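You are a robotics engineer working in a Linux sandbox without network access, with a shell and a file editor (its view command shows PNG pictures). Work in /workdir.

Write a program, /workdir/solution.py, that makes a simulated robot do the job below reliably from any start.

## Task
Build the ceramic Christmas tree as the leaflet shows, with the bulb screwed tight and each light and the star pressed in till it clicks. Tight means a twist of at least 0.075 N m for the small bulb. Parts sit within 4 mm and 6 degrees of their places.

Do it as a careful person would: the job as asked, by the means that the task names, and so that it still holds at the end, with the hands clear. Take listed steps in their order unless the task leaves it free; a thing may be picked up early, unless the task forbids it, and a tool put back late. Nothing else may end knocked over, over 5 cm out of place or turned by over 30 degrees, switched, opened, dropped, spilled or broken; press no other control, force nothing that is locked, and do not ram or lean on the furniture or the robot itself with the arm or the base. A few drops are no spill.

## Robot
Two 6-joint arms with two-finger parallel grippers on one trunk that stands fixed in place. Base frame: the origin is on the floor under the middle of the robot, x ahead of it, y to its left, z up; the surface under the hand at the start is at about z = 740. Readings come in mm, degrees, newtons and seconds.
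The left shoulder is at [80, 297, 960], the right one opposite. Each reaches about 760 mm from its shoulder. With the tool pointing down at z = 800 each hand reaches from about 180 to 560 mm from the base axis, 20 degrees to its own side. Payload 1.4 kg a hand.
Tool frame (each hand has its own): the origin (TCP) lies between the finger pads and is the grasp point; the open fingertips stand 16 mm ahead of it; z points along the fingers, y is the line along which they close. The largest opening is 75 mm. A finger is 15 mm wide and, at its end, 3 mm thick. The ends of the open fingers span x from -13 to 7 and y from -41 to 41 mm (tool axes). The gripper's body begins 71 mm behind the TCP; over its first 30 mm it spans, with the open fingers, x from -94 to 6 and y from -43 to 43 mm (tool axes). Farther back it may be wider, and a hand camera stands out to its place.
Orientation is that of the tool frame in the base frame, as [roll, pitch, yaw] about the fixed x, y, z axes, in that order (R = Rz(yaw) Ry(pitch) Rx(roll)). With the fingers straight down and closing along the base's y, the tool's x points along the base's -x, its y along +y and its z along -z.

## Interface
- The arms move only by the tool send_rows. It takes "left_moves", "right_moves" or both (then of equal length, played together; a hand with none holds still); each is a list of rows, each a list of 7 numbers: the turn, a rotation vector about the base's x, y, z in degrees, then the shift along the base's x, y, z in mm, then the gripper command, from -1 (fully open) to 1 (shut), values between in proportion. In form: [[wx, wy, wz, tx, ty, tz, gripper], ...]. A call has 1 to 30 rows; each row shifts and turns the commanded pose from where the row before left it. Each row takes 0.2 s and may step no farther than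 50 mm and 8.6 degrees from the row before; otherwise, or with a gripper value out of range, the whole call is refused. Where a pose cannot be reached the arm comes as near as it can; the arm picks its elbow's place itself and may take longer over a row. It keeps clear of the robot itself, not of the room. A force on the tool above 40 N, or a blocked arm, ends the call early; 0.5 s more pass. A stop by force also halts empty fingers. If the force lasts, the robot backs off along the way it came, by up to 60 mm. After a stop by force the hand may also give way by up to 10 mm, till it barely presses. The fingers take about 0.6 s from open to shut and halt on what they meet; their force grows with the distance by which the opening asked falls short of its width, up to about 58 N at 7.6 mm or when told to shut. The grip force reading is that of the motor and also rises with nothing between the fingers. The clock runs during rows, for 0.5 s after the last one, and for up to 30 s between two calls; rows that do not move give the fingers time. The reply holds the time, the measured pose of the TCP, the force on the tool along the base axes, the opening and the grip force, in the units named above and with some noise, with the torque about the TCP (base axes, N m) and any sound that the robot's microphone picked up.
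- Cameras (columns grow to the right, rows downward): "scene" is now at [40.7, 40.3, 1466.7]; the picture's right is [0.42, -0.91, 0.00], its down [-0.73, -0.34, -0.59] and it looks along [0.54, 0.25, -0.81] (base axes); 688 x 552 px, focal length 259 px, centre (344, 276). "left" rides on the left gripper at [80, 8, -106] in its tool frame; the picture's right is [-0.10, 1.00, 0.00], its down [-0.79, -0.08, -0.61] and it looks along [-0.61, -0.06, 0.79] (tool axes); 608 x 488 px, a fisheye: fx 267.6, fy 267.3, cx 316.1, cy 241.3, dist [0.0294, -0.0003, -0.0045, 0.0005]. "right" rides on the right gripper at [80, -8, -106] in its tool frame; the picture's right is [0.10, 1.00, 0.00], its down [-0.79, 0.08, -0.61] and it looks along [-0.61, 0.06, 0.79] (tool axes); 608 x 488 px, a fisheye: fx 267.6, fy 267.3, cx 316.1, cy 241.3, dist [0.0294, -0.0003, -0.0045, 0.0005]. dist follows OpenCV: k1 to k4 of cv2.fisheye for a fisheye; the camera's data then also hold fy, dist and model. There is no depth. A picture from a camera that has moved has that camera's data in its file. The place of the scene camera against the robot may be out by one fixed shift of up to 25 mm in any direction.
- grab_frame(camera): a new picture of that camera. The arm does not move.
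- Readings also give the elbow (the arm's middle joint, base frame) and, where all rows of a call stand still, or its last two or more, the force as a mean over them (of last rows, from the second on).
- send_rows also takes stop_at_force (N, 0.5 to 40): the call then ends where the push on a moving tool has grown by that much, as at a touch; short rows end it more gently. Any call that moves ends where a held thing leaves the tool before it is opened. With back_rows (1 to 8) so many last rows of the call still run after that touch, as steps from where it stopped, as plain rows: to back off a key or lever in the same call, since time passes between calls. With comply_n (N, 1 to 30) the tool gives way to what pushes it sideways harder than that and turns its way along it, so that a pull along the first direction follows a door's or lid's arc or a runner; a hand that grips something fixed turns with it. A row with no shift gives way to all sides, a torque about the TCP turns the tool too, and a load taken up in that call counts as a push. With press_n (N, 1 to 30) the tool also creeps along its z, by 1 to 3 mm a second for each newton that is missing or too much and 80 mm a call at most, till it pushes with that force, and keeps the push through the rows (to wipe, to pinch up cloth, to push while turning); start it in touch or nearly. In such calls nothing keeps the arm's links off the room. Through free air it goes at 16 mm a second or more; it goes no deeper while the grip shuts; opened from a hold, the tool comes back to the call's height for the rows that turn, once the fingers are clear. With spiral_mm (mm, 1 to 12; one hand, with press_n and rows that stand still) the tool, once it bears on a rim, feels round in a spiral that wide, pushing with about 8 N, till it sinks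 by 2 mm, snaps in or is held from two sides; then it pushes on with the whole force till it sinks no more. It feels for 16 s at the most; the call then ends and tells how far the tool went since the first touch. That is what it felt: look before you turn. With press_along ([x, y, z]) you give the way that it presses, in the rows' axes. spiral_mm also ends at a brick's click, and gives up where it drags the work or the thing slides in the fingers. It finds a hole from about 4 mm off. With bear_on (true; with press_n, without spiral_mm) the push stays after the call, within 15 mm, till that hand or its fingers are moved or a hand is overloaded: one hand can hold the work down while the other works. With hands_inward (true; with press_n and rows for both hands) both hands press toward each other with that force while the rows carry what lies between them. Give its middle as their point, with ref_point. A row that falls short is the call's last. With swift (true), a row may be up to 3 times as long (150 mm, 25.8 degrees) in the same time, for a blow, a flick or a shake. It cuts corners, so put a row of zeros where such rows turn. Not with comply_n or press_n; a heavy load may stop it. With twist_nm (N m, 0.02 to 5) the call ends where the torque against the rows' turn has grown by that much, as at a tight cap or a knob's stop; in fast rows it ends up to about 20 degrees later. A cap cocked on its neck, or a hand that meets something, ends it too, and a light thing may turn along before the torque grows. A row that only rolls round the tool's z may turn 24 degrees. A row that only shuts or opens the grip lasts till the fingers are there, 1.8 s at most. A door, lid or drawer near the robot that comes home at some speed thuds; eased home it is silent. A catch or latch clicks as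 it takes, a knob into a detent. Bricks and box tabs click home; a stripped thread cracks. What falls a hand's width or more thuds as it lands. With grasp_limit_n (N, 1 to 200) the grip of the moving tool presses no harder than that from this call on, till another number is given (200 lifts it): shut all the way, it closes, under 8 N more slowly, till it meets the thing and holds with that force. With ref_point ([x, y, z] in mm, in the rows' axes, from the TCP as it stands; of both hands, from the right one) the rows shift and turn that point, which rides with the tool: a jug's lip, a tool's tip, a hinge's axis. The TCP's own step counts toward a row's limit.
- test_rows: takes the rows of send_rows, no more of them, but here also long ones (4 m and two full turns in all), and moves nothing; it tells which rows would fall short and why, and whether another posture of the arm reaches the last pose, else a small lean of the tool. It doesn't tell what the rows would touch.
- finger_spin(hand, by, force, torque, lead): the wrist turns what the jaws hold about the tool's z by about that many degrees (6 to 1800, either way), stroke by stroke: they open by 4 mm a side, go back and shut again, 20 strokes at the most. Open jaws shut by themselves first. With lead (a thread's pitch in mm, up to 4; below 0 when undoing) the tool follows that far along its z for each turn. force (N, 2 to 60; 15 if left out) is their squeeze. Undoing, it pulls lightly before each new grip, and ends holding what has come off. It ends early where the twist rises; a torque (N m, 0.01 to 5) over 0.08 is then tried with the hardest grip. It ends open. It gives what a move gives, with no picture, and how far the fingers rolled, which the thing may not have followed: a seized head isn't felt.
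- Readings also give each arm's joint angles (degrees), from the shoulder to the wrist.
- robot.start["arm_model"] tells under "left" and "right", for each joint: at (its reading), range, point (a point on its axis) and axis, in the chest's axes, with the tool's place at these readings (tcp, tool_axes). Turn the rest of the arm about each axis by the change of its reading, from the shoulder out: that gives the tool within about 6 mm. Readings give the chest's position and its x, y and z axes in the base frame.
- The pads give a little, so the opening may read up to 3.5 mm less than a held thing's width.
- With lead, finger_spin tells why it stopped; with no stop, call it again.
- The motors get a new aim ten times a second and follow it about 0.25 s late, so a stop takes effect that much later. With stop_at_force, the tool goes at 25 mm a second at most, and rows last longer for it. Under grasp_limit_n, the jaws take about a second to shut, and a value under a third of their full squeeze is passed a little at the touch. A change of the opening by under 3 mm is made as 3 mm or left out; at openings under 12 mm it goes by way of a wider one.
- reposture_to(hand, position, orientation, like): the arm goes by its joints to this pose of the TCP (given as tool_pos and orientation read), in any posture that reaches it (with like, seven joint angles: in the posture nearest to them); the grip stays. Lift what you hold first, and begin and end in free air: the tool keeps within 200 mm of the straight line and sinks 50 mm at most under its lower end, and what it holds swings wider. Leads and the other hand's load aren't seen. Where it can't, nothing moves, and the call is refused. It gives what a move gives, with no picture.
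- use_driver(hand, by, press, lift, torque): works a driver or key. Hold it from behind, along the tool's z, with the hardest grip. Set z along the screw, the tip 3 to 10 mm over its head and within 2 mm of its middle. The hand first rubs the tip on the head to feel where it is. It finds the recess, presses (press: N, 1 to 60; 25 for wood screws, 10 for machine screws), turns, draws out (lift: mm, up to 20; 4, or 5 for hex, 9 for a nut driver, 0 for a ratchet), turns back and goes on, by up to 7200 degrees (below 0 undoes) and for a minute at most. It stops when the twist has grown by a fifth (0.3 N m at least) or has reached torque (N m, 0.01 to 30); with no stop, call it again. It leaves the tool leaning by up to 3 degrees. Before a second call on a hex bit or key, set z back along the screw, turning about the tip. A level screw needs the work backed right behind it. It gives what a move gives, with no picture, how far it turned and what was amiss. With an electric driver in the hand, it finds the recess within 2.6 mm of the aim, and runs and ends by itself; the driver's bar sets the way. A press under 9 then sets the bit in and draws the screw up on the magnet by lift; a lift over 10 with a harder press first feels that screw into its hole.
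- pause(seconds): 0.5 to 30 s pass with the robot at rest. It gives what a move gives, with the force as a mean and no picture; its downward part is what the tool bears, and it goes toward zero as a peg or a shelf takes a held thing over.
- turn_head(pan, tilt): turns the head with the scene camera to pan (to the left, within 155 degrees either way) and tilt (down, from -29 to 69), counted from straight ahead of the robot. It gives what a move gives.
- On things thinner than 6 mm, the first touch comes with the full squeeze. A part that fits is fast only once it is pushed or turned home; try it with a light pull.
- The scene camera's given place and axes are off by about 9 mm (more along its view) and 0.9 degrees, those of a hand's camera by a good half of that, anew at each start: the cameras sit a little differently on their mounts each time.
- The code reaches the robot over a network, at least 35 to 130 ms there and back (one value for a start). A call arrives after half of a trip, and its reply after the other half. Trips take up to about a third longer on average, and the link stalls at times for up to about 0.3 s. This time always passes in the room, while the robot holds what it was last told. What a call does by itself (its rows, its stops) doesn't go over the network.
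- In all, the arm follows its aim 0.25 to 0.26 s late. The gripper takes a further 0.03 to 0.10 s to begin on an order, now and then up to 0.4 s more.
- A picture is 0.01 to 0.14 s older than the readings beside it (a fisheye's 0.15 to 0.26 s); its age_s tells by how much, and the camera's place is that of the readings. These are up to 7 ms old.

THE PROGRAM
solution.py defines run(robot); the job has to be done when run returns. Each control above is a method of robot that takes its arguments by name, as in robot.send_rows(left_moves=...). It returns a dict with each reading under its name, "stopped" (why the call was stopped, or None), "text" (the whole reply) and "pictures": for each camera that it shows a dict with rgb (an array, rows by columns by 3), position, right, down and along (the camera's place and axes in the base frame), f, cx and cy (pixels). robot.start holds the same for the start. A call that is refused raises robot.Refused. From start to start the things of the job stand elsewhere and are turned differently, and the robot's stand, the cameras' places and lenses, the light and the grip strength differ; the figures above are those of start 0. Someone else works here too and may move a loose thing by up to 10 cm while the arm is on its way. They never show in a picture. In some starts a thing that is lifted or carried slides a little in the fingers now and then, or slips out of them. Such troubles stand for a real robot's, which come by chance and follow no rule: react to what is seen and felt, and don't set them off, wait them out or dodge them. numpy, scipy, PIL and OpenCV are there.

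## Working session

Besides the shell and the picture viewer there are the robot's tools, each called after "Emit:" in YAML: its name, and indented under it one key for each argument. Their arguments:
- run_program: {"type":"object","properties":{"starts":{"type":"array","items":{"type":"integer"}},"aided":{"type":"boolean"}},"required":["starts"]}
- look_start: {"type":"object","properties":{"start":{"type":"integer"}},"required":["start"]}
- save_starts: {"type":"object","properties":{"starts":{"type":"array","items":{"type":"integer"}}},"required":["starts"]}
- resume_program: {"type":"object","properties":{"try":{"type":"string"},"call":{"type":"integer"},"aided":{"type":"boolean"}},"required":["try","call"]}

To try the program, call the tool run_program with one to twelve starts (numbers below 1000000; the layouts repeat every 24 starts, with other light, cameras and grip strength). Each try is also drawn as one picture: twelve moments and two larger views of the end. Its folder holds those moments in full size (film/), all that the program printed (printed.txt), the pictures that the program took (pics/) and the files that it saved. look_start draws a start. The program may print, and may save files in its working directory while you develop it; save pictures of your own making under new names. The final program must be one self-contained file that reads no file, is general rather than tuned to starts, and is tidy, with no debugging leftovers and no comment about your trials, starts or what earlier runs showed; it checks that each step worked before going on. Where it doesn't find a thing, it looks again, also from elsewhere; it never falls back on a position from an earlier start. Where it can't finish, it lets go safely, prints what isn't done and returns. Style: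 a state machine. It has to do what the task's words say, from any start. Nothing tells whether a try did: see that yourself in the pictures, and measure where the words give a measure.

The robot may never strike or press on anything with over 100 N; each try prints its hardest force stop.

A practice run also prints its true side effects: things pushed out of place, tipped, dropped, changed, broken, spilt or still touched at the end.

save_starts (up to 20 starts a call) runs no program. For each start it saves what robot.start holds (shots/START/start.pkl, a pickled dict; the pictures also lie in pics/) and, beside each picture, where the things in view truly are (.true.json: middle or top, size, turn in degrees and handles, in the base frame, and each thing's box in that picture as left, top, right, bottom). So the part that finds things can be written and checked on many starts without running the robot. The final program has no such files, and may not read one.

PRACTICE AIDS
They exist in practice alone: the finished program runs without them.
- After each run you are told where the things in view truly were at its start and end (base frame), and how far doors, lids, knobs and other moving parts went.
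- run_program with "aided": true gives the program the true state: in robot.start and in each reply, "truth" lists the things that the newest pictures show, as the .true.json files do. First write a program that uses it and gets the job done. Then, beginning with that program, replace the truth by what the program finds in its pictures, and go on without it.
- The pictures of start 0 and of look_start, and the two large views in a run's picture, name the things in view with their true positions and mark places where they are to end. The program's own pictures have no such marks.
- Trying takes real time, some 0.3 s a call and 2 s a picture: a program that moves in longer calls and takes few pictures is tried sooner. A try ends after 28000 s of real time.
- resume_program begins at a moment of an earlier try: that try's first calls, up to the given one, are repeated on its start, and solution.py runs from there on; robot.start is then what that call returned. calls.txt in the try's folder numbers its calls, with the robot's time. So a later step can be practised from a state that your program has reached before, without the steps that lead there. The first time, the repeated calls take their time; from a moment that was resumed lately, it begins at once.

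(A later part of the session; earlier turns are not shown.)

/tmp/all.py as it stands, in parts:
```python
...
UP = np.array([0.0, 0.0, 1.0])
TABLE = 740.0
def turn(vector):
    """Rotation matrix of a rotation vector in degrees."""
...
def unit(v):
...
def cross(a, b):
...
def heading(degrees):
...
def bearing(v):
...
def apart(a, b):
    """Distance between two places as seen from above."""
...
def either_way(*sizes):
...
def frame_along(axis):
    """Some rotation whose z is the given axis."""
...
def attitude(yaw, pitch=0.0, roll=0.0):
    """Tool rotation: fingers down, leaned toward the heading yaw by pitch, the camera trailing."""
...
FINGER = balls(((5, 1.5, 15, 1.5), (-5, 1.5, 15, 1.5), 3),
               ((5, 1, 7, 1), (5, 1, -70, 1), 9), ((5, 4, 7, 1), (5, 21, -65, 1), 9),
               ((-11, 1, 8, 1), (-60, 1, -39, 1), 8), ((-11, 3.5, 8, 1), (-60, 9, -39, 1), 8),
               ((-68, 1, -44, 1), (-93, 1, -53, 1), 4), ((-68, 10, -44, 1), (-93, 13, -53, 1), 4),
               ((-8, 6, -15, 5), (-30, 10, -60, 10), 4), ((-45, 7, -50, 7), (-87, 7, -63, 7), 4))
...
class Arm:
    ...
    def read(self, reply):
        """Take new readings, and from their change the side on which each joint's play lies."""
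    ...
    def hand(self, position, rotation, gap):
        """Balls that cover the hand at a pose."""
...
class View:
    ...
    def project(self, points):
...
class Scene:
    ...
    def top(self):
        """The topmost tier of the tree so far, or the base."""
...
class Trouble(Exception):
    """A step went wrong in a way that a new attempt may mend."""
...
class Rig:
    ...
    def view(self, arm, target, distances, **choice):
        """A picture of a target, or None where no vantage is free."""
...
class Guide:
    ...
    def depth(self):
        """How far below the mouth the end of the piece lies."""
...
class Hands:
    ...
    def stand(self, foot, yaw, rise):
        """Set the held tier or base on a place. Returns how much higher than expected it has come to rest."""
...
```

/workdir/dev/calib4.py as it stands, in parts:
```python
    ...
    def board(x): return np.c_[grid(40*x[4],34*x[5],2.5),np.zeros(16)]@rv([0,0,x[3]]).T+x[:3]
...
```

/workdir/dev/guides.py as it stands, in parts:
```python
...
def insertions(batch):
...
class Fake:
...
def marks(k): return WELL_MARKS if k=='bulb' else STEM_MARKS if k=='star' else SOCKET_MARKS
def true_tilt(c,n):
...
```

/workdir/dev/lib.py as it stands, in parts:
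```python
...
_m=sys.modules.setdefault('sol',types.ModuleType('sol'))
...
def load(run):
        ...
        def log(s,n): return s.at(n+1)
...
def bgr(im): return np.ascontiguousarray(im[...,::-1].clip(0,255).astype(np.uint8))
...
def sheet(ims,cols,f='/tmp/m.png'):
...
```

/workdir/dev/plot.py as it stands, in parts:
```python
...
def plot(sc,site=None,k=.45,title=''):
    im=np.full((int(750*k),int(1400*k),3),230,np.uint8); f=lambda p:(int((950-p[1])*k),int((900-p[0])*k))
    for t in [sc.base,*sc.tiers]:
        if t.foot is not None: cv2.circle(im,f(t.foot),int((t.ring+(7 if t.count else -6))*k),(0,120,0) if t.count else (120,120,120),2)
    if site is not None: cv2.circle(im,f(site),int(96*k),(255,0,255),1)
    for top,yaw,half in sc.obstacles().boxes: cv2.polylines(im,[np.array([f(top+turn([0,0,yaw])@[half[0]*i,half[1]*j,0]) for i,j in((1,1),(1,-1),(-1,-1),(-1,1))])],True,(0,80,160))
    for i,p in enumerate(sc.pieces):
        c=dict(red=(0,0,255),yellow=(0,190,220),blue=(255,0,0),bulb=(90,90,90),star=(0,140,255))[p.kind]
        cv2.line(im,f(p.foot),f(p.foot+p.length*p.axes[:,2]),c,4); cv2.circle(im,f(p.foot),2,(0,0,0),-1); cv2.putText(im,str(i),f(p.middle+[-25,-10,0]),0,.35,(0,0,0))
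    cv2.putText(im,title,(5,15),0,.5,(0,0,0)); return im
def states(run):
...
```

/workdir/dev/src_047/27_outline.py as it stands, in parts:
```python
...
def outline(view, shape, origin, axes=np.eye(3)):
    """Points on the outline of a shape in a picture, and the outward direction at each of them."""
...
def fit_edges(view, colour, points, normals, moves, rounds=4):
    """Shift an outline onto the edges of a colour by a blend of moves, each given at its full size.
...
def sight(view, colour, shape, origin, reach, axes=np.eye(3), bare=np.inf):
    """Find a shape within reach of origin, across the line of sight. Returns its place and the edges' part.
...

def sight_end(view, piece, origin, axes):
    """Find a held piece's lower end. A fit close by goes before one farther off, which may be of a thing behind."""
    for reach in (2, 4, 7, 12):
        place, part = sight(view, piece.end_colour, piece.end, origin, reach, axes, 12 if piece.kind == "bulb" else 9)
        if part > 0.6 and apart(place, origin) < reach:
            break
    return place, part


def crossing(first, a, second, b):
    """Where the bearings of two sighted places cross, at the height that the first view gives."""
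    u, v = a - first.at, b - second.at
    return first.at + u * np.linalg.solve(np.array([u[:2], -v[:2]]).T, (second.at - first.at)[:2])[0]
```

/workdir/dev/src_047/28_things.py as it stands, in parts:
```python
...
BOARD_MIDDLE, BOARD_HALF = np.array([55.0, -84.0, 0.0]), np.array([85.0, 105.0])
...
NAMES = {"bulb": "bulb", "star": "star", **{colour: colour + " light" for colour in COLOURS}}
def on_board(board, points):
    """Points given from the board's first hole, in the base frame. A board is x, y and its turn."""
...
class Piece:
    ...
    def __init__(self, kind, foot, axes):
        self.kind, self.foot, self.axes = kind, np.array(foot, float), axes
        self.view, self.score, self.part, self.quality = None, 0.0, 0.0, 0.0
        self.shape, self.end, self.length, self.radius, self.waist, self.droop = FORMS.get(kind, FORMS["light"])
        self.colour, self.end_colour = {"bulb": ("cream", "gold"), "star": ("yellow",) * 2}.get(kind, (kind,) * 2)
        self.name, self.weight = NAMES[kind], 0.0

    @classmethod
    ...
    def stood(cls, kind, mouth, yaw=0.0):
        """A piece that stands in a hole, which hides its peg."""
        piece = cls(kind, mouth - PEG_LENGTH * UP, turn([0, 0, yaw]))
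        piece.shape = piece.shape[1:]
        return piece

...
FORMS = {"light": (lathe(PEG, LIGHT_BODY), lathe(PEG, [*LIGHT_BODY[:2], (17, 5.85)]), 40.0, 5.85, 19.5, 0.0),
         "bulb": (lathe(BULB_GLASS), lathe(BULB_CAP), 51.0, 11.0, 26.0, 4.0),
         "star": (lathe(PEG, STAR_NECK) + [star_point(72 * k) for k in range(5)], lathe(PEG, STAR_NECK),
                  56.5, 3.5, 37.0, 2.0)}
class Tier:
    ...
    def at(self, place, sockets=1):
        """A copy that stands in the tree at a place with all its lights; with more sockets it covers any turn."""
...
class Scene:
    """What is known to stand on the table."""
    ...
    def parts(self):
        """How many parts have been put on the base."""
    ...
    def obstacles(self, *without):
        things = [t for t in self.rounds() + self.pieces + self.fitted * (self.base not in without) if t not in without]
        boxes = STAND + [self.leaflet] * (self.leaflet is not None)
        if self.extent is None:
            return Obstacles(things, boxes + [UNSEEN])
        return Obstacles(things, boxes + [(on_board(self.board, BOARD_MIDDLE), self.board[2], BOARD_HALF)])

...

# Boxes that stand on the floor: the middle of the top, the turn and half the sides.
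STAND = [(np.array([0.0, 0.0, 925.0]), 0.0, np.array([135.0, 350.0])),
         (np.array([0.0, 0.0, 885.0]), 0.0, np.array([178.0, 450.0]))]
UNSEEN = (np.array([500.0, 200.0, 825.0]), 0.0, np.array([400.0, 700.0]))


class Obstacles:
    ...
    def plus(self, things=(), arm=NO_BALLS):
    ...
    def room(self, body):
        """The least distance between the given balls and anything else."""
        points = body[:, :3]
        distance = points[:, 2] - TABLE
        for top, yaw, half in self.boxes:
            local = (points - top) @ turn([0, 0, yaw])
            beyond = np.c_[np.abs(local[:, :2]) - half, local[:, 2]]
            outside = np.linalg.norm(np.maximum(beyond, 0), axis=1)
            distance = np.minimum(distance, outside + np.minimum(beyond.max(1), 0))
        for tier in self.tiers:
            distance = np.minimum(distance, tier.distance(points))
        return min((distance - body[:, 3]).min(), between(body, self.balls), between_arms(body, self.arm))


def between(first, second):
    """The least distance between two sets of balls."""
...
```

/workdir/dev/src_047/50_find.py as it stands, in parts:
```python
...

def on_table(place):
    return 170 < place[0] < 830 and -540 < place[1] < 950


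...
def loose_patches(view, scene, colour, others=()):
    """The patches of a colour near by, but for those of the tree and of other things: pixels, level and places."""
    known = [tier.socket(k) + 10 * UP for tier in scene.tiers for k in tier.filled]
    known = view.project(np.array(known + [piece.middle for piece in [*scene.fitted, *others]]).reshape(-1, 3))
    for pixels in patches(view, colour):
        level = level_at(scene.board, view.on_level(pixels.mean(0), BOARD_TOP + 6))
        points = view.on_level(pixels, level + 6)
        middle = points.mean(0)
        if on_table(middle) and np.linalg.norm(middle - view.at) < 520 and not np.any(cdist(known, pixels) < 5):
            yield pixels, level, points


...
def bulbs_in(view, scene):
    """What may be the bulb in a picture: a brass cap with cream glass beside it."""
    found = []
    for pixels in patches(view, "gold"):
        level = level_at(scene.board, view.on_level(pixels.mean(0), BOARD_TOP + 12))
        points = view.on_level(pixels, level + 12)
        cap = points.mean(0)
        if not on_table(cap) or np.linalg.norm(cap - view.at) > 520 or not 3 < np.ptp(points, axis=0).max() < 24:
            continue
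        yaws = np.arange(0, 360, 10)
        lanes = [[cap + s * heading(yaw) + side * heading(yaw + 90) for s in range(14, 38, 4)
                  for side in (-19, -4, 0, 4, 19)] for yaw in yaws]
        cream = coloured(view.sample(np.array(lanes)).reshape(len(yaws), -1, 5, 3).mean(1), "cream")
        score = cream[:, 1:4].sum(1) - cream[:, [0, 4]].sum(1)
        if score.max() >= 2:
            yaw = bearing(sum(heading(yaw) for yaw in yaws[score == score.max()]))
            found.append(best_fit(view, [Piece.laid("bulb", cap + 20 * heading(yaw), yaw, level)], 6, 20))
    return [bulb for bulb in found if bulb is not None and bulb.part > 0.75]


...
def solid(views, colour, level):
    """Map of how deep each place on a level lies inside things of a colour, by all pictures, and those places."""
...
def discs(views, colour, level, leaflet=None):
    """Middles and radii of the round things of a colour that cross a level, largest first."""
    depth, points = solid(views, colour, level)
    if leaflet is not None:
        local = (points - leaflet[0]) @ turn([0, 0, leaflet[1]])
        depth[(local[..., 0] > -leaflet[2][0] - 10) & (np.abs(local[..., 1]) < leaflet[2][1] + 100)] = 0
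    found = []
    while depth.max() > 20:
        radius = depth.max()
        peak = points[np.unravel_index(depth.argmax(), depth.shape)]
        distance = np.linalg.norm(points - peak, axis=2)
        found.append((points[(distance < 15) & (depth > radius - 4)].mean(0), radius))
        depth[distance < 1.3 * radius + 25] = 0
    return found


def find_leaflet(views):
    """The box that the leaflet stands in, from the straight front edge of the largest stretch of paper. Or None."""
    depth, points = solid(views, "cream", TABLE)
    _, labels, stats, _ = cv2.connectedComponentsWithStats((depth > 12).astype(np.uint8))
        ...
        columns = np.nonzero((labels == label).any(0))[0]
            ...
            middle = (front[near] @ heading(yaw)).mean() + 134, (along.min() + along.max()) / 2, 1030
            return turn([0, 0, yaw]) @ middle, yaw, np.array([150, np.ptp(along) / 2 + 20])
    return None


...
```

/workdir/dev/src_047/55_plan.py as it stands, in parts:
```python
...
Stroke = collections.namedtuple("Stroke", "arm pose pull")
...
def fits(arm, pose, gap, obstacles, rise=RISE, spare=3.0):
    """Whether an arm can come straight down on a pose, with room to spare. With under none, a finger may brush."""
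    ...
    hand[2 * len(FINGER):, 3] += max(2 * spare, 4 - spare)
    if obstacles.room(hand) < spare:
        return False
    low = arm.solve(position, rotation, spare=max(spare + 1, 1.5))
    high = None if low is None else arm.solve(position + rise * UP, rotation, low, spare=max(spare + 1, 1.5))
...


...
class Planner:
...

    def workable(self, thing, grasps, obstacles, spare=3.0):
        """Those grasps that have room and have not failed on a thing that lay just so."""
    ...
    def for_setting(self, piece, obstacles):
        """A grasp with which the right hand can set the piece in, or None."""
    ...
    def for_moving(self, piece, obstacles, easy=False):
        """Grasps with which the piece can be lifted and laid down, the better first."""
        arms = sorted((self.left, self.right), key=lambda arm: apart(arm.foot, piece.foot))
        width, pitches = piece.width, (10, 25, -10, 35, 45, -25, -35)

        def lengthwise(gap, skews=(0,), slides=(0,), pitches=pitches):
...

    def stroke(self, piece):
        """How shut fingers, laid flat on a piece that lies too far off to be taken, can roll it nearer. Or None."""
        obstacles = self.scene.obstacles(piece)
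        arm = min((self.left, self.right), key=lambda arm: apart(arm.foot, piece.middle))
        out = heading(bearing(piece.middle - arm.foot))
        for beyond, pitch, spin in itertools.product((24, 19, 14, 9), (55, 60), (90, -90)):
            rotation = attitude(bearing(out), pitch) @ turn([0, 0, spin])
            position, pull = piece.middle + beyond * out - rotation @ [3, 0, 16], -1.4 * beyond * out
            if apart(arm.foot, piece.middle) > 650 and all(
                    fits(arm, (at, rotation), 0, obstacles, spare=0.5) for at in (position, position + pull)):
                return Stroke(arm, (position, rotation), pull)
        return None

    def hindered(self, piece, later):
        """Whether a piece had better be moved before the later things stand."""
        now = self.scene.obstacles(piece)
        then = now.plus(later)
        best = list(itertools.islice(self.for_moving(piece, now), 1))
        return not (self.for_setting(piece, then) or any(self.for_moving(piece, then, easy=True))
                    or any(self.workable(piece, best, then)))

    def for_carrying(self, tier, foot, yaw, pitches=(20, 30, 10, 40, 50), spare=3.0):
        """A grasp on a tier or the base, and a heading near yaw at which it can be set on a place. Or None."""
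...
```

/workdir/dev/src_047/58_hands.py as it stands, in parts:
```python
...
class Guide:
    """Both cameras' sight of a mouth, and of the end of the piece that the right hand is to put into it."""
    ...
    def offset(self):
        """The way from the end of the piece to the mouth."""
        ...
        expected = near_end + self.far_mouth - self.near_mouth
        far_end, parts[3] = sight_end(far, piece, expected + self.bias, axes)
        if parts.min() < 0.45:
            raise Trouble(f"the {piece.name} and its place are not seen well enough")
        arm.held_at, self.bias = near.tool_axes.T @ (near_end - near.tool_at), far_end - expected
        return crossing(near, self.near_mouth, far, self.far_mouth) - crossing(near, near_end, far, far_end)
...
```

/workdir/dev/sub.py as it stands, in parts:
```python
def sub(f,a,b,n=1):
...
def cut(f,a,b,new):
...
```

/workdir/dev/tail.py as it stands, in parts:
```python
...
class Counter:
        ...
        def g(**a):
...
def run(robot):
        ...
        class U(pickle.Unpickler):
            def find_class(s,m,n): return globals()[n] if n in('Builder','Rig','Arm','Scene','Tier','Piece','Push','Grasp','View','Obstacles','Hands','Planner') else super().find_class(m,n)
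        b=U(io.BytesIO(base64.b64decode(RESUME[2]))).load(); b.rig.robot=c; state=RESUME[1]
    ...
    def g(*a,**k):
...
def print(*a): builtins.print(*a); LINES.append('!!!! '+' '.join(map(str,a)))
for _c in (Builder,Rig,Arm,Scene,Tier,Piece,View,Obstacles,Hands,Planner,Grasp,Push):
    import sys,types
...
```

View /tmp/m.png

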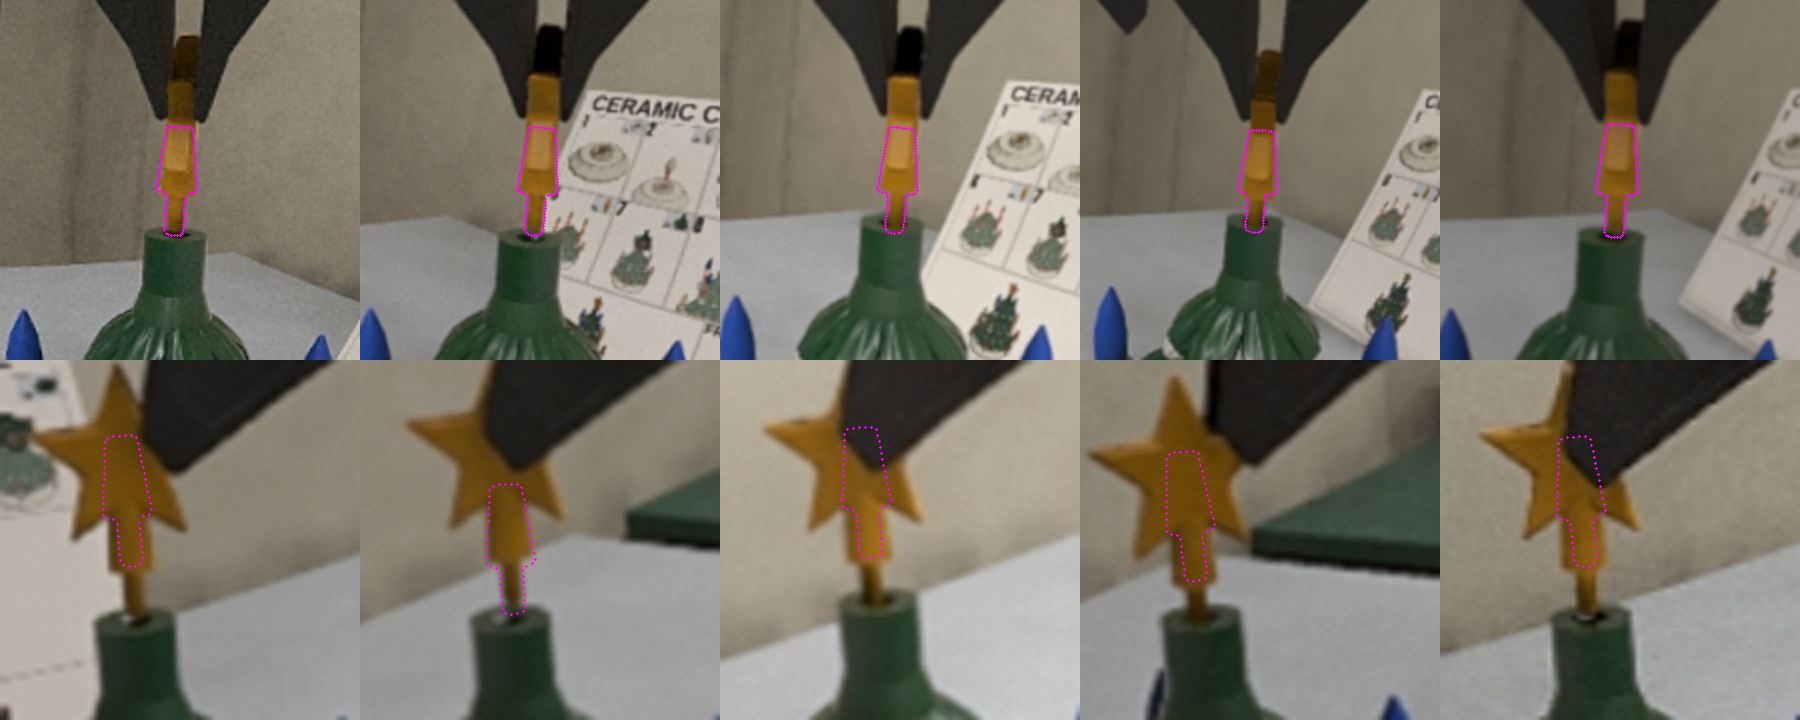

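```bash
cd /workdir/dev; cat > e.py <<'E'
from sub import *
cut('src/27_outline.py','def sight_end(','def crossing(','''def sight_held(view, piece, origin, axes, hinge):
    """Find a whole held piece, which may have slid or swung about a hinge. Returns its foot and its lean."""
    origin = sight(view, piece.colour, piece.whole, origin, 14, axes)[0]
    across, middle = frame_along(origin - view.at)[:, :2].T * 3, origin + piece.waist * axes[:, 2]
    points, normals = outline(view, piece.whole, origin, axes)
    moves = np.broadcast_arrays(points, *across, np.cross(np.radians(20) * hinge, points - middle))[1:]
    shares = fit_edges(view, piece.colour, points, normals, moves)[0]
    spin = turn(20 * shares[2] * hinge)
    return middle + shares[:2] @ across + spin @ (origin - middle), spin @ axes


def sight_end(view, piece, origin, axes, reaches):
    """Find a held piece's lower end. A fit close by goes before one farther off, which may be of a thing behind."""
    for reach in reaches:
        place, part = sight(view, piece.end_colour, piece.end, origin, reach, axes, 12 if piece.kind == "bulb" else 9)
        if part > 0.6 and apart(place, origin) < reach:
            break
    return place, part


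''')
sub('src/28_things.py','''        self.shape, self.end, self.length, self.radius, self.waist, self.droop = FORMS.get(kind, FORMS["light"])
''','''        self.whole, self.end, self.length, self.radius, self.waist, self.droop = FORMS.get(kind, FORMS["light"])
''')
sub('src/28_things.py','''        self.name, self.weight = NAMES[kind], 0.0
''','''        self.name, self.shape, self.weight = NAMES[kind], self.whole, 0.0
''')
sub('src/28_things.py','piece.shape = piece.shape[1:]','piece.shape = piece.whole[1:]')
sub('src/58_hands.py','''        far_end, parts[3] = sight_end(far, piece, expected + self.bias, axes)
        if parts.min() < 0.45:
            raise Trouble(f"the {piece.name} and its place are not seen well enough")
''','''        if piece.kind == "bulb":
            far_end, parts[3] = sight_end(far, piece, expected + self.bias, axes, (2, 4, 7, 12))
        else:
            far_end, axes = sight_held(far, piece, expected + self.bias, axes, near.tool_axes[:, 1])
            far_end, parts[3] = sight_end(far, piece, far_end, axes, (1.0,))
        if parts.min() < 0.45:
            raise Trouble(f"the {piece.name} and its place are not seen well enough")
        if axes[2, 2] < np.cos(np.radians(10.5)):
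            raise Trouble(f"the {piece.name} hangs askew in the fingers")
''')
E
python3 e.py; sed -i 's/^Tier.__setstate__.*/&\nPiece.__setstate__=lambda s,d: s.__dict__.update({"whole": FORMS.get(d["kind"], FORMS["light"])[0], **d})/' lib.py tail.py
cp src_047/27_outline.py /tmp/old27.py
cat > t.py <<'E'
from guides import *
import lib
G=lib.__dict__; _h=G['sight_held']; _e=G['sight_end']; B={}
def h(*a): B['h']=_h(*a); return B['h']
def e(*a): B['e']=_e(*a); return B['e']
G['sight_held']=h; G['sight_end']=e
R=[]
for c in insertions('047'):
    if c['kind']=='bulb': continue
    rig=Fake(c); g=Guide(rig,c['mouth'],marks(c['kind'])); L=open('/workdir/runs/%s/log.txt'%c['run']).read().split('\n')
    for n in c['offs'][:4]:
        rig.n=n; msg=''
        old=[l for l in L if l.startswith('%4d   offset miss'%(n-1))]
        old=np.array(old[0].split('miss [')[1].split(']')[0].split(),float) if old else np.full(3,np.nan)
        try: miss=g.offset()@turn([0,0,c['b'].station+180])
        except Trouble as t: msg=str(t)[-22:]; miss=np.full(3,np.nan)
        R.append((c['run'][-3:],n,c['kind'],true_tilt(c,n),round(np.degrees(np.arccos(B['h'][1][2,2])),1),round(B['e'][1],2),(B['e'][0]-B['h'][0]).round(1),(miss-old).round(1),g.bias.round(1),msg))
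for k in ('red','yellow','blue','star'):
    X=[r for r in R if r[2]==k]; print(k,len(X),'tilt',np.percentile([r[4] for r in X],[10,50,90,100]),'part',np.percentile([r[5] for r in X],[0,10,50,90]),'d',np.percentile([np.linalg.norm(r[6]) for r in X],[50,90,100]),'miss',np.nanpercentile([np.abs(r[7][:2]).max() for r in X],[50,90,100]))
for r in R:
    if r[4]>7.5 or (r[3] or 0)>7 or r[-1] or np.abs(r[7][:2]).max()>0.7 or r[5]<.7: print(*r)
E
time python3 t.py 2>&1 | cut -c1-200
```

```text
red 235 tilt [ 0.24  1.1   4.98 19.5 ] part [0.82 1.   1.   1.  ] d [0.5  0.86 1.96] miss [ 0.1  0.2 13.6]
yellow 172 tilt [0.3  1.   2.89 5.4 ] part [0.89 1.   1.   1.  ] d [0.51 0.97 1.65] miss [ 0.1  0.3 31.3]
blue 117 tilt [0.2  0.9  3.28 5.2 ] part [1. 1. 1. 1.] d [0.24 0.59 0.84] miss [0.1 0.2 0.6]
star 33 tilt [0.3 0.9 2.3 3.1] part [0.69 0.87 1.   1.  ] d [1.47 1.61 1.71] miss [0.2  0.58 2.2 ]
200 447 red 12 13.5 1.0 [-0.1  0.2 -0.4] [nan nan nan] [0. 0. 0.] s askew in the fingers
200 450 red 12 14.1 1.0 [-0.4  0.9 -1.4] [nan nan nan] [0. 0. 0.] s askew in the fingers
200 453 red 12 13.8 0.93 [-0.6  0.9 -1.4] [nan nan nan] [0. 0. 0.] s askew in the fingers
200 456 red 12 14.0 1.0 [-0.5  0.9 -1.4] [nan nan nan] [0. 0. 0.] s askew in the fingers
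201 711 yellow 1 5.2 1.0 [ 0.5 -0.1  0.2] [13.6  0.5 -2.4] [-4.7 -2.5  2. ] 
201 714 yellow 0 1.3 1.0 [ 0.1 -0.1  0.2] [21.7  0.8 -3.5] [-4.8 -2.1  1.1] 
201 717 yellow 0 0.9 1.0 [ 0.1 -0.3  0.4] [28.   1.  -4.8] [-4.7 -2.6  2. ] 
201 720 yellow 0 5.4 1.0 [ 0.4 -0.2  0.3] [31.3  1.2 -5.5] [-5.  -3.1  1.3] 
202 226 red 19 19.5 1.0 [ 0.1 -0.1  0.2] [nan nan nan] [0. 0. 0.] s askew in the fingers
202 229 red 19 11.2 0.82 [-1.6  0.3 -1.1] [nan nan nan] [0. 0. 0.] s askew in the fingers
202 232 red 19 19.2 1.0 [-0.3  0.1 -0.3] [nan nan nan] [0. 0. 0.] s askew in the fingers
202 235 red 19 19.2 0.93 [-0.4  0.1 -0.3] [nan nan nan] [0. 0. 0.] s askew in the fingers
205 990 star None 0.7 1.0 [ 0.2 -0.   0.5] [-2.2 -0.1  0.6] [ 9.8  9.6 -4.6] 
205 993 star None 0.1 0.69 [ 0.5 -0.3  1.5] [-0.2  0.   0.1] [ 9.9  9.6 -3.9] 
205 999 star None 1.0 1.0 [ 0.5 -0.3  1.5] [-0.9 -0.1  0.4] [ 9.9 10.1 -3.9] 
206 670 yellow 1 2.0 1.0 [ 0.7 -0.7  1.2] [ 0.4  0.8 -0. ] [1.8 0.3 0.8] 
207 420 red 0 3.0 1.0 [ 0.  -0.3  0.4] [-13.6  -1.5   4.4] [ 0.8  0.2 -0.9] 
207 423 red 1 2.3 1.0 [ 0.1 -0.2  0.3] [-11.5  -0.5   2.7] [ 1.6 -0.  -0.8] 
207 429 red 19 17.9 1.0 [-0.   0.1 -0.1] [nan nan nan] [ 1.6 -0.  -0.8] s askew in the fingers
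207 432 red 19 18.2 1.0 [ 0.1 -0.   0.1] [nan nan nan] [ 1.6 -0.  -0.8] s askew in the fingers
210 382 red 8 9.5 1.0 [-0.  -0.3  0.5] [-0.7 -0.1  0.2] [0.2 0.8 2.2] 
210 385 red 9 8.4 1.0 [-0.  -0.5  0.7] [-0.5 -0.   0.1] [0.8 2.5 2.6] 
210 388 red 9 9.0 1.0 [-0.1 -0.7  1. ] [-0.6  0.   0.2] [0.5 3.7 4. ] 
210 391 red 8 9.0 1.0 [-0.  -0.3  0.5] [-0.6 -0.1  0.2] [0.7 5.6 4.5] 
real	0m47.783s
user	1m30.215s
sys	0m3.671s
```

```bash
cd /workdir/dev; for n in 200 207; do grep -n "!!!!\|take .* light" ../runs/047_start$n/log.txt | tail -14 | cut -c1-120; done; cat > t.py <<'E'
from plot import *
ims=[]
for n in (200,207):
    S=states('047_start%d'%n); ks=sorted(k for k in S if k!='end')
    for k in (ks[1],'end'):
        b=pickle.loads(S[k][1]); ims.append(plot(b.scene,b.site,.6,'%d %s'%(n,k)))
    print([(p.kind,p.middle.round(),round(p.yaw)) for p in b.scene.pieces], b.scene.leaflet, b.site)
sheet(ims,2)
E
python3 t.py
```

```text
667: 931  take yellow light [300.   72.7 745.9] left 353 10 28.7
683: 952  take yellow light [417.  -44.3 764.2] right 141 -35 28.7
746:1023  take blue light [ 409.9 -137.4  764.2] right -65 -25 28.7
766:1045  take blue light [354.3 -24.9 745.9] left -128 10 28.7
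782:1065  take blue light [417.  -44.3 764.2] right -54 -25 28.7
804:1090  take blue light [332.8 151.8 745.9] left -39 25 28.7
820:1111  take blue light [ 416.2 -134.3  764.2] right -65 -25 28.7
840:1134  take blue light [645.4 256.3 745.9] left -53 50 27.7
845:!!!! present: the blue light is not well in the fingers
854:!!!! present: no blue light lies so that it can be taken
863:!!!! present: no blue light lies so that it can be taken
872:!!!! present: no blue light lies so that it can be taken
881:!!!! present: no blue light lies so that it can be taken
890:!!!! present: no blue light lies so that it can be taken
513: 704  take red light [345.1 -17.1 745.9] right -45 -25 28.7
533: 726  take red light [ 452.7 -282.8  745.9] right -30 10 28.7
549: 745  take red light [444.2 -98.6 764.2] right -62 -35 28.7
598: 799  take yellow light [ 345.3 -106.6  745.9] right -56 -25 28.7
629: 837  take yellow light [ 334.4 -273.8  745.9] right -126 -35 28.7
658: 872  take yellow light [ 440.7 -185.2  764.2] right 106 -25 28.7
678: 895  take yellow light [365.1  59.2 745.9] left 13 25 28.7
694: 916  take yellow light [444.2 -98.6 764.2] right -62 -35 28.7
714:!!!! present: no yellow light lies so that it can be taken
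723:!!!! present: no yellow light lies so that it can be taken
732:!!!! present: no yellow light lies so that it can be taken
741:!!!! present: no yellow light lies so that it can be taken
750:!!!! present: no yellow light lies so that it can be taken
759:!!!! present: no yellow light lies so that it can be taken
[('star', array([542., -11., 784.]), 86), ('blue', array([683., 256., 746.]), 105)] (array([ 872.51,  133.76, 1030.  ]), 11, array([150.  , 220.03])) [480.32 170.22 740.  ]
[('star', array([556., -73., 784.]), 88), ('blue', array([ 487., -186.,  764.]), -69), ('blue', array([488., -56., 764.]), -62), ('blue', array([ 517., -207.,  764.]), -62), ('blue', array([432.,  28., 746.]), -176), ('yellow', array([638.,  22., 746.]), 62)] (array([ 927.08,  134.58, 1030.  ]), 2, array([150.  , 218.16])) [480.58 171.32 740.  ]
```

View /tmp/m.png

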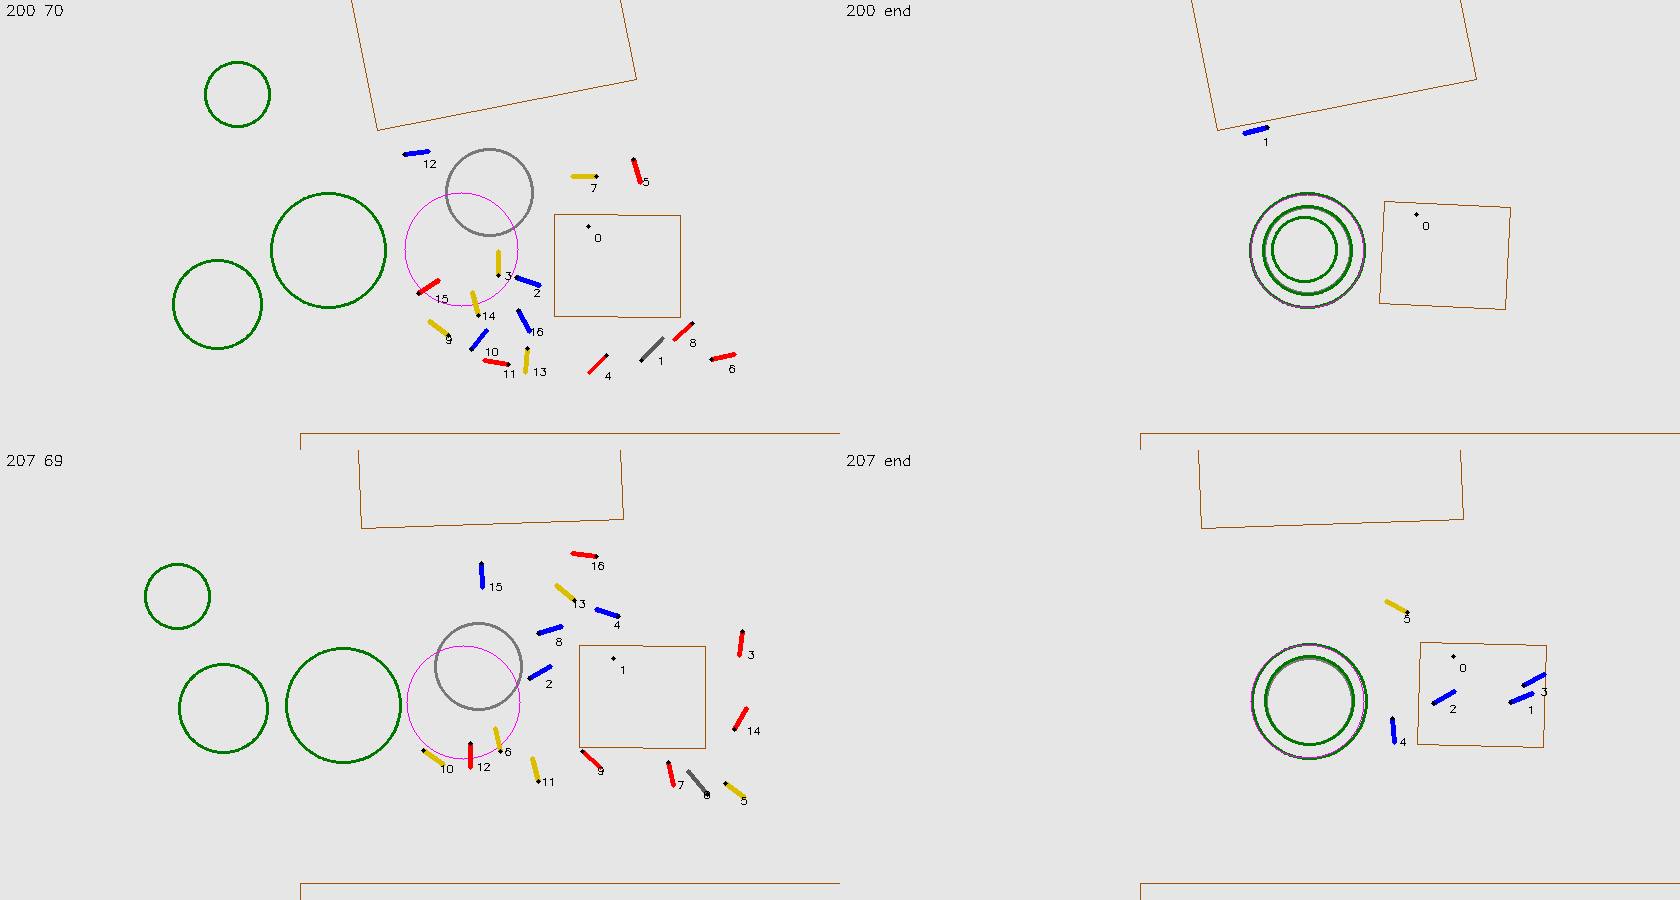

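```bash
cd /workdir/dev; cat > t.py <<'E'
from plot import *
b,V,S=load('047_start200'); p=b.scene.pieces[1]; top,yaw,half=b.scene.leaflet
vs=sorted([V[i] for i,e in enumerate(V.entries) if e['n']>1140 and e['arm']=='left'][:12],key=lambda v:np.linalg.norm(v.at-p.middle))[:2]
ims=[]
for v in vs:
    im=bgr(v.rgb)
    for y in np.arange(-half[1],half[1]+1,10):
        q=np.r_[top[:2],TABLE]+turn([0,0,yaw])@[-half[0],y,0]; cv2.circle(im,tuple(v.project(q).astype(int)),1,(255,0,255),-1)
    ims.append(cv2.resize(im[::-1,::-1],None,fx=1.5,fy=1.5))
sheet(ims,2)
E
python3 t.py; sed -n 838,846p ../runs/047_start200/log.txt | cut -c1-170; python3 takes.py 047 | tail -40 | cut -c1-170
```

```text
1134 == choose t 2056.5 real 4935
1134 == present t 2056.5 real 4935
1134  take blue light [645.4 256.3 745.9] left -53 50 27.7
1136   again blue light True [641.3 258.6 745.9] d [-4.1  2.3  0. ] yaw -81.9 1.0 []
1137   jaws l 27.7 -> 28.1 (0 N) F [ 0.4  0.5 -0.1]
1138   descend l at [636.1 265.2 755. ] err [0.3 0.1 1.7] F [-0.3 -0.1  0. ]
1139   jaws l 0 -> 0.0 (42 N) F [1.4 0.1 0.5]
!!!! present: the blue light is not well in the fingers
1139 == recover t 2066.5 real 4951
start200 1134 blue light [645, 256, 746] left 29 50 27.7 1.7 0.0 0.0 present: the blue light is not well in the fingers
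start201 129 blue light [631, 0, 746] right 89 45 56.0 -0.5 7.0 39.3 ok
start201 139 blue light [632, 94, 746] left 0 45 28.7 0.1 3.0 10.4 ok
start201 340 red light [311, -281, 746] right 1 -25 28.7 0.6 4.5 10.4 light: the right arm was stopped: stopped in row 6 (right hand): 
start202 664 yellow light [630, -72, 746] right -1 45 28.7 -0.2 1.7 10.4 ok
start203 640 yellow light [597, 108, 746] right 0 50 21.7 3.2 0.3 10.5 ok
start203 739 blue light [559, -97, 746] left 0 45 28.7 -1.3 0.2 10.2 ok
start204 405 red light [654, -169, 746] right -89 35 56.0 3.2 1.0 39.2 ok
start204 856 blue light [346, 33, 746] left 90 10 56.0 0.9 0.8 39.2 ok
start205 92 red light [623, 154, 746] left -90 35 56.0 -0.3 5.1 39.3 ok
start205 110 blue light [692, 22, 746] left 89 50 56.0 1.5 3.5 39.3 ok
start205 371 red light [377, 121, 746] left 14 45 24.7 -0.0 2.8 10.7 ok
start205 701 yellow light [650, -141, 746] right 30 35 27.7 0.9 4.1 10.5 ok
start205 853 blue light [677, 283, 746] left 0 45 28.7 1.6 0.0 10.4 ok
start206 70 red light [437, 98, 746] left 14 45 24.7 -0.2 7.4 10.3 ok
start206 81 red light [593, 203, 746] left -15 45 24.7 0.5 1.5 10.6 ok
start206 102 yellow light [679, 36, 746] left 89 50 56.0 0.1 1.1 39.0 ok
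start206 375 red light [636, 43, 746] left 1 45 28.7 -1.3 1.6 10.6 ok
start206 419 red light [660, 159, 746] left 1 45 28.7 0.8 0.6 10.3 ok
start206 623 yellow light [656, 106, 746] left 1 45 28.7 -1.0 6.1 10.6 ok
start207 112 blue light [600, 34, 746] right 90 45 56.0 -1.9 0.9 2.9 clear: the blue light has left the fingers
start207 152 blue light [628, 39, 746] right 89 45 56.0 0.4 1.3 39.3 ok
start207 177 blue light [628, -63, 746] right 0 45 28.7 -1.5 -0.3 10.7 ok
start207 247 red light [650, -48, 746] left 29 50 27.7 -0.6 0.3 10.3 ok
start207 258 blue light [693, 149, 746] left 15 50 24.7 1.5 2.3 10.4 ok
start208 639 yellow light [626, 5, 746] left 1 50 21.7 -1.0 2.3 10.6 ok
start209 101 red light [346, 99, 746] left 0 10 13.0 -0.4 1.2 10.6 clear: the red light is not well in the fingers
start209 484 red light [653, -78, 746] right -30 45 27.7 0.2 0.9 10.4 ok
start209 538 red light [657, 283, 746] left 88 50 56.0 1.5 -0.2 39.2 ok
start209 768 yellow light [668, 181, 746] left -31 50 27.7 -0.5 0.3 10.3 ok
start210 560 yellow light [625, -38, 746] left 29 45 27.7 -0.4 0.3 10.6 ok
start210 885 blue light [583, 1, 746] right -90 35 56.0 1.1 0.1 39.3 ok
start211 250 red light [597, -60, 746] right 0 -35 28.7 9.6 16.5 0.0 light: the red light is not well in the fingers
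start211 385 red light [352, -91, 746] right 0 45 28.7 0.3 6.8 10.4 ok
start211 494 red light [669, -251, 746] right -89 50 56.0 0.5 0.5 39.2 ok
start211 896 blue light [640, -196, 746] right -90 35 56.0 -0.5 7.2 39.2 ok
light [10.1 10.1 10.3 10.5 10.7 39.3 39.3]
bulb [20.2   20.221 20.3   20.5   21.38  22.348 22.6  ]
star [6.6  6.64 6.8  7.4  7.6  7.6  7.6 ]
Fz [-0.1    0.2    1.     2.7    4.5    7.11  10.324] errz [-1.362 -1.    -0.25   0.3    0.8    1.9    3.124]
```

View /tmp/m.png

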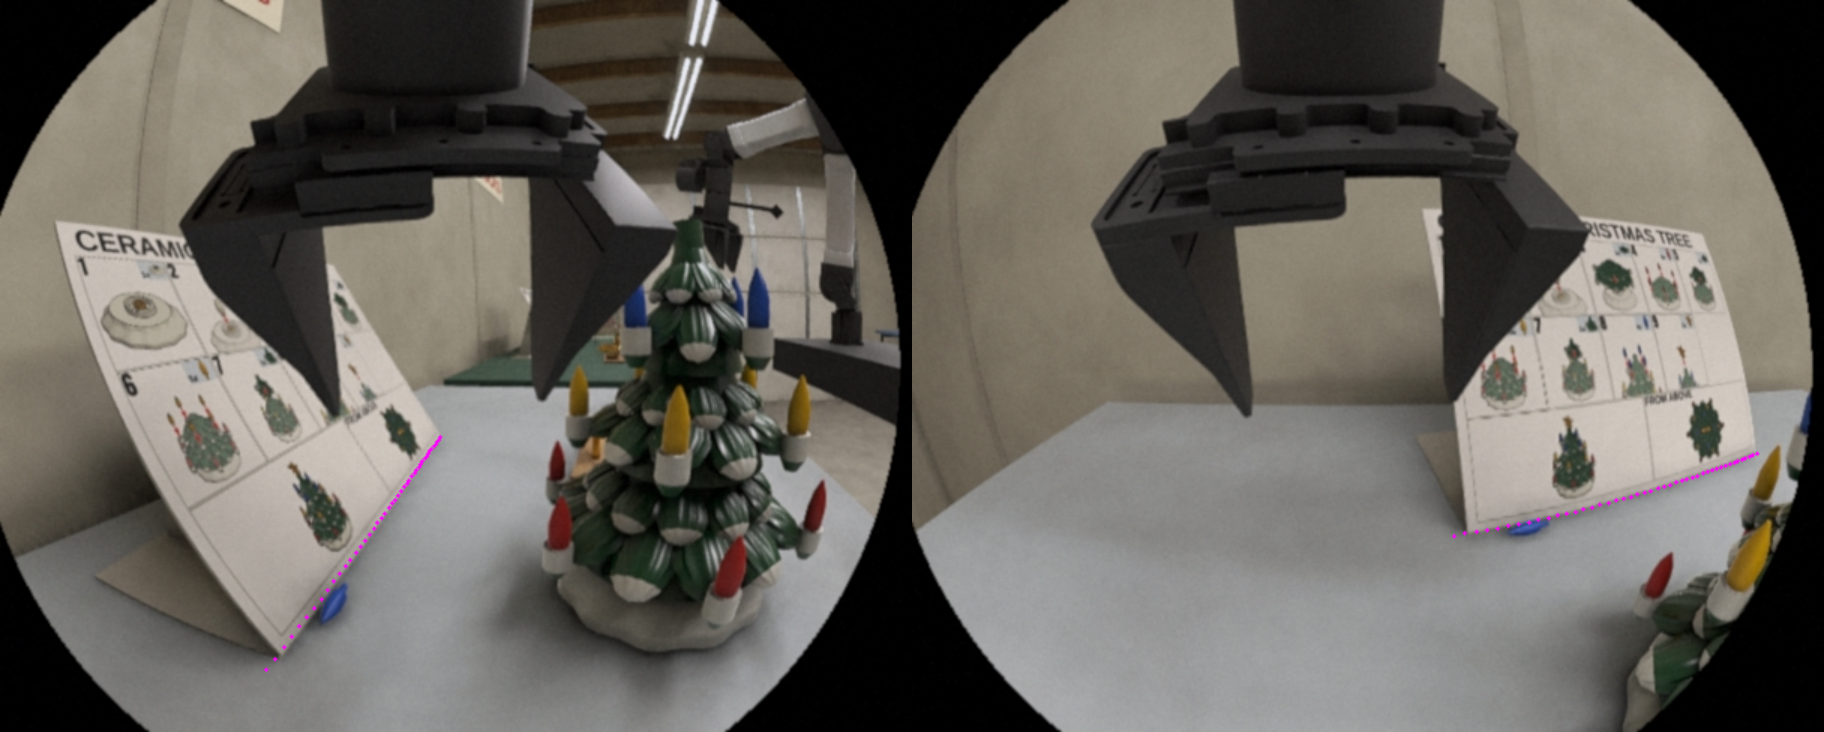

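```bash
cd /workdir/dev; cat > e.py <<'E'
from sub import *
# boxes lean
sub('src/28_things.py','''# Boxes that stand on the floor: the middle of the top, the turn and half the sides.
STAND = [(np.array([0.0, 0.0, 925.0]), 0.0, np.array([135.0, 350.0])),
         (np.array([0.0, 0.0, 885.0]), 0.0, np.array([178.0, 450.0]))]
UNSEEN = (np.array([500.0, 200.0, 825.0]), 0.0, np.array([400.0, 700.0]))
''','''class Box(collections.namedtuple("Box", "top yaw half lean", defaults=[0.0])):
    """A box that stands on the floor: the middle of its top, its turn, half its sides, and how it leans back."""

    def distance(self, points):
        local = (points - self.top) @ turn([0, 0, self.yaw])
        local[..., 0] -= self.lean * (points[..., 2] - TABLE)
        beyond = np.concatenate([np.abs(local[..., :2]) - self.half, local[..., 2:]], -1)
        return np.linalg.norm(np.maximum(beyond, 0), axis=-1) + np.minimum(beyond.max(-1), 0)


STAND = [Box((0, 0, 925), 0, (135, 350)), Box((0, 0, 885), 0, (178, 450))]
UNSEEN = Box((500, 200, 825), 0, (400, 700))
''')
sub('src/28_things.py','''        for top, yaw, half in self.boxes:
            local = (points - top) @ turn([0, 0, yaw])
            beyond = np.c_[np.abs(local[:, :2]) - half, local[:, 2]]
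            outside = np.linalg.norm(np.maximum(beyond, 0), axis=1)
            distance = np.minimum(distance, outside + np.minimum(beyond.max(1), 0))
        for tier in self.tiers:
            distance = np.minimum(distance, tier.distance(points))
''','''        for solid in self.boxes + self.tiers:
            distance = np.minimum(distance, solid.distance(points))
''')
sub('src/28_things.py','boxes + [(on_board(self.board, BOARD_MIDDLE), self.board[2], BOARD_HALF)])','boxes + [Box(on_board(self.board, BOARD_MIDDLE), self.board[2], BOARD_HALF)])')
sub('src/50_find.py','''            return turn([0, 0, yaw]) @ middle, yaw, np.array([150, np.ptp(along) / 2 + 20])''','''            return Box(turn([0, 0, yaw]) @ middle, yaw, (150, np.ptp(along) / 2 + 20), 0.35)''')
sub('src/50_find.py','''        local = (points - leaflet[0]) @ turn([0, 0, leaflet[1]])
        depth[(local[..., 0] > -leaflet[2][0] - 10) & (np.abs(local[..., 1]) < leaflet[2][1] + 100)] = 0
''','''        depth[leaflet._replace(half=np.add(leaflet.half, (10, 100)), lean=0).distance(points) < 0] = 0
''')
sub('src/50_find.py','''def on_table(place):
    return 170 < place[0] < 830 and -540 < place[1] < 950
''','''def within_sight(view, scene, place):
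    """Whether a place lies on the table, near the camera, and is no part of what the leaflet shows."""
    way = np.linspace(place, view.at, 10)
    return (170 < place[0] < 830 and -540 < place[1] < 950 and np.linalg.norm(place - view.at) < 520
            and not (scene.leaflet and scene.leaflet.distance(way).min() < -10))
''')
sub('src/50_find.py','''        middle = points.mean(0)
        if on_table(middle) and np.linalg.norm(middle - view.at) < 520 and not np.any(cdist(known, pixels) < 5):
''','''        if within_sight(view, scene, points.mean(0)) and not np.any(cdist(known, pixels) < 5):
''')
sub('src/50_find.py','''        if not on_table(cap) or np.linalg.norm(cap - view.at) > 520 or not 3 < np.ptp(points, axis=0).max() < 24:''','''        if not (within_sight(view, scene, cap) and 2 < np.ptp(points, axis=0).max() < 24):''')
# planning
sub('src/55_plan.py','''    if obstacles.room(hand) < spare:
        return False
''','''    shut = arm.hand(position + 4 * UP, rotation, max(gap - 17, 0))[:2 * len(FINGER)]
    if obstacles.room(hand) < spare or between(shut, obstacles.balls) < spare:
        return False
''')
cut('src/55_plan.py','    def stroke(self','    def for_carrying','''    def stroke(self, piece):
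        """How shut fingers, laid flat on a piece that cannot be taken where it lies, can roll it nearer. Or None."""
        obstacles = self.scene.obstacles(piece)
        ways = itertools.product((24, 19, 14, 9), either_way(20, 40), self.nearer_first(piece), (55, 60, 45), (90, -90))
        for beyond, side, arm, pitch, spin in ways if piece.lying else ():
            out = heading(bearing(piece.middle - arm.foot) + side)
            rotation = attitude(bearing(out), pitch) @ turn([0, 0, spin])
            position, pull = piece.middle + beyond * out - rotation @ [3, 0, 16], -(beyond + 16) * out
            if obstacles.room(np.array([[*(piece.middle - 25 * out + 11 * UP), 0]])) > 14 and all(
                    fits(arm, (at, rotation), 0, obstacles, spare=0.5) for at in (position, position + pull)):
                return Stroke(arm, (position, rotation), pull)
        return None

    def hindered(self, piece, later):
        """Whether a piece had better be moved before the later things stand."""
        then = self.scene.obstacles(piece).plus(later)
        return not (self.for_setting(piece, then) or any(self.for_moving(piece, then, easy=True)))

''')
sub('src/55_plan.py','''        arms = sorted((self.left, self.right), key=lambda arm: apart(arm.foot, piece.foot))
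        width, pitches = piece.width, (10, 25, -10, 35, 45, -25, -35)
''','''        arms, width, pitches = self.nearer_first(piece), piece.width, (10, 25, -10, 35, 45, -25, -35)
''')
sub('src/55_plan.py','''    def workable(self''','''    def nearer_first(self, piece):
        return sorted((self.left, self.right), key=lambda arm: apart(arm.foot, piece.middle))

    def workable(self''')
E
python3 e.py
cat >> lib.py <<'E'
def _sc(s,d):
    s.__dict__.update(d)
    if s.leaflet is not None and not isinstance(s.leaflet,Box): s.leaflet=Box(*s.leaflet,0.35)
    s.__dict__.setdefault('board_was',s.board)
Scene.__setstate__=_sc
Box.__module__='sol'; _m.Box=Box
E
sed -i 's/for top,yaw,half in sc.obstacles().boxes/for top,yaw,half,_ in sc.obstacles().boxes/; s/f(top+turn/f(np.array(top)+turn/' plot.py
sed -i "s/Hands,Planner,Grasp,Push):/Hands,Planner,Grasp,Push,Box):/; s/'Hands','Planner')/'Hands','Planner','Box')/" tail.py
cat > t.py <<'E'
from plot import *
import time
for n in (200,207):
    b=at('047_start%d'%n,'end'); p=b.scene.pieces[-1]; P=b.planner; t=time.time()
    for k in range(5):
        g=list(itertools.islice(P.for_moving(p,b.scene.obstacles(p)),3)); s=P.stroke(p)
        print(n,p.middle.round(),[(x.arm.name,round(x.yaw-p.yaw),x.pitch,x.slide) for x in g],s and (s.arm.name,s.pull),round(time.time()-t,1))
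        if g or not s: break
        p.foot=p.foot+25*unit(s.pull)
E
python3 t.py
```

```text
200 [683. 256. 746.] [('left', 210, 45, 0), ('left', 210, 50, 0), ('left', 210, 45, 7)] None 0.6
207 [638.  22. 746.] [] ('left', array([-36.03,  17.37,  -0.  ])) 0.6
207 [615.  32. 746.] [] ('right', array([-25.22, -31.05,  -0.  ])) 1.4
207 [599.  13. 746.] [('right', -15, 35, 0), ('right', -15, 35, 0), ('right', -15, 35, -7)] ('right', array([-34.6 , -20.08,  -0.  ])) 1.6
```

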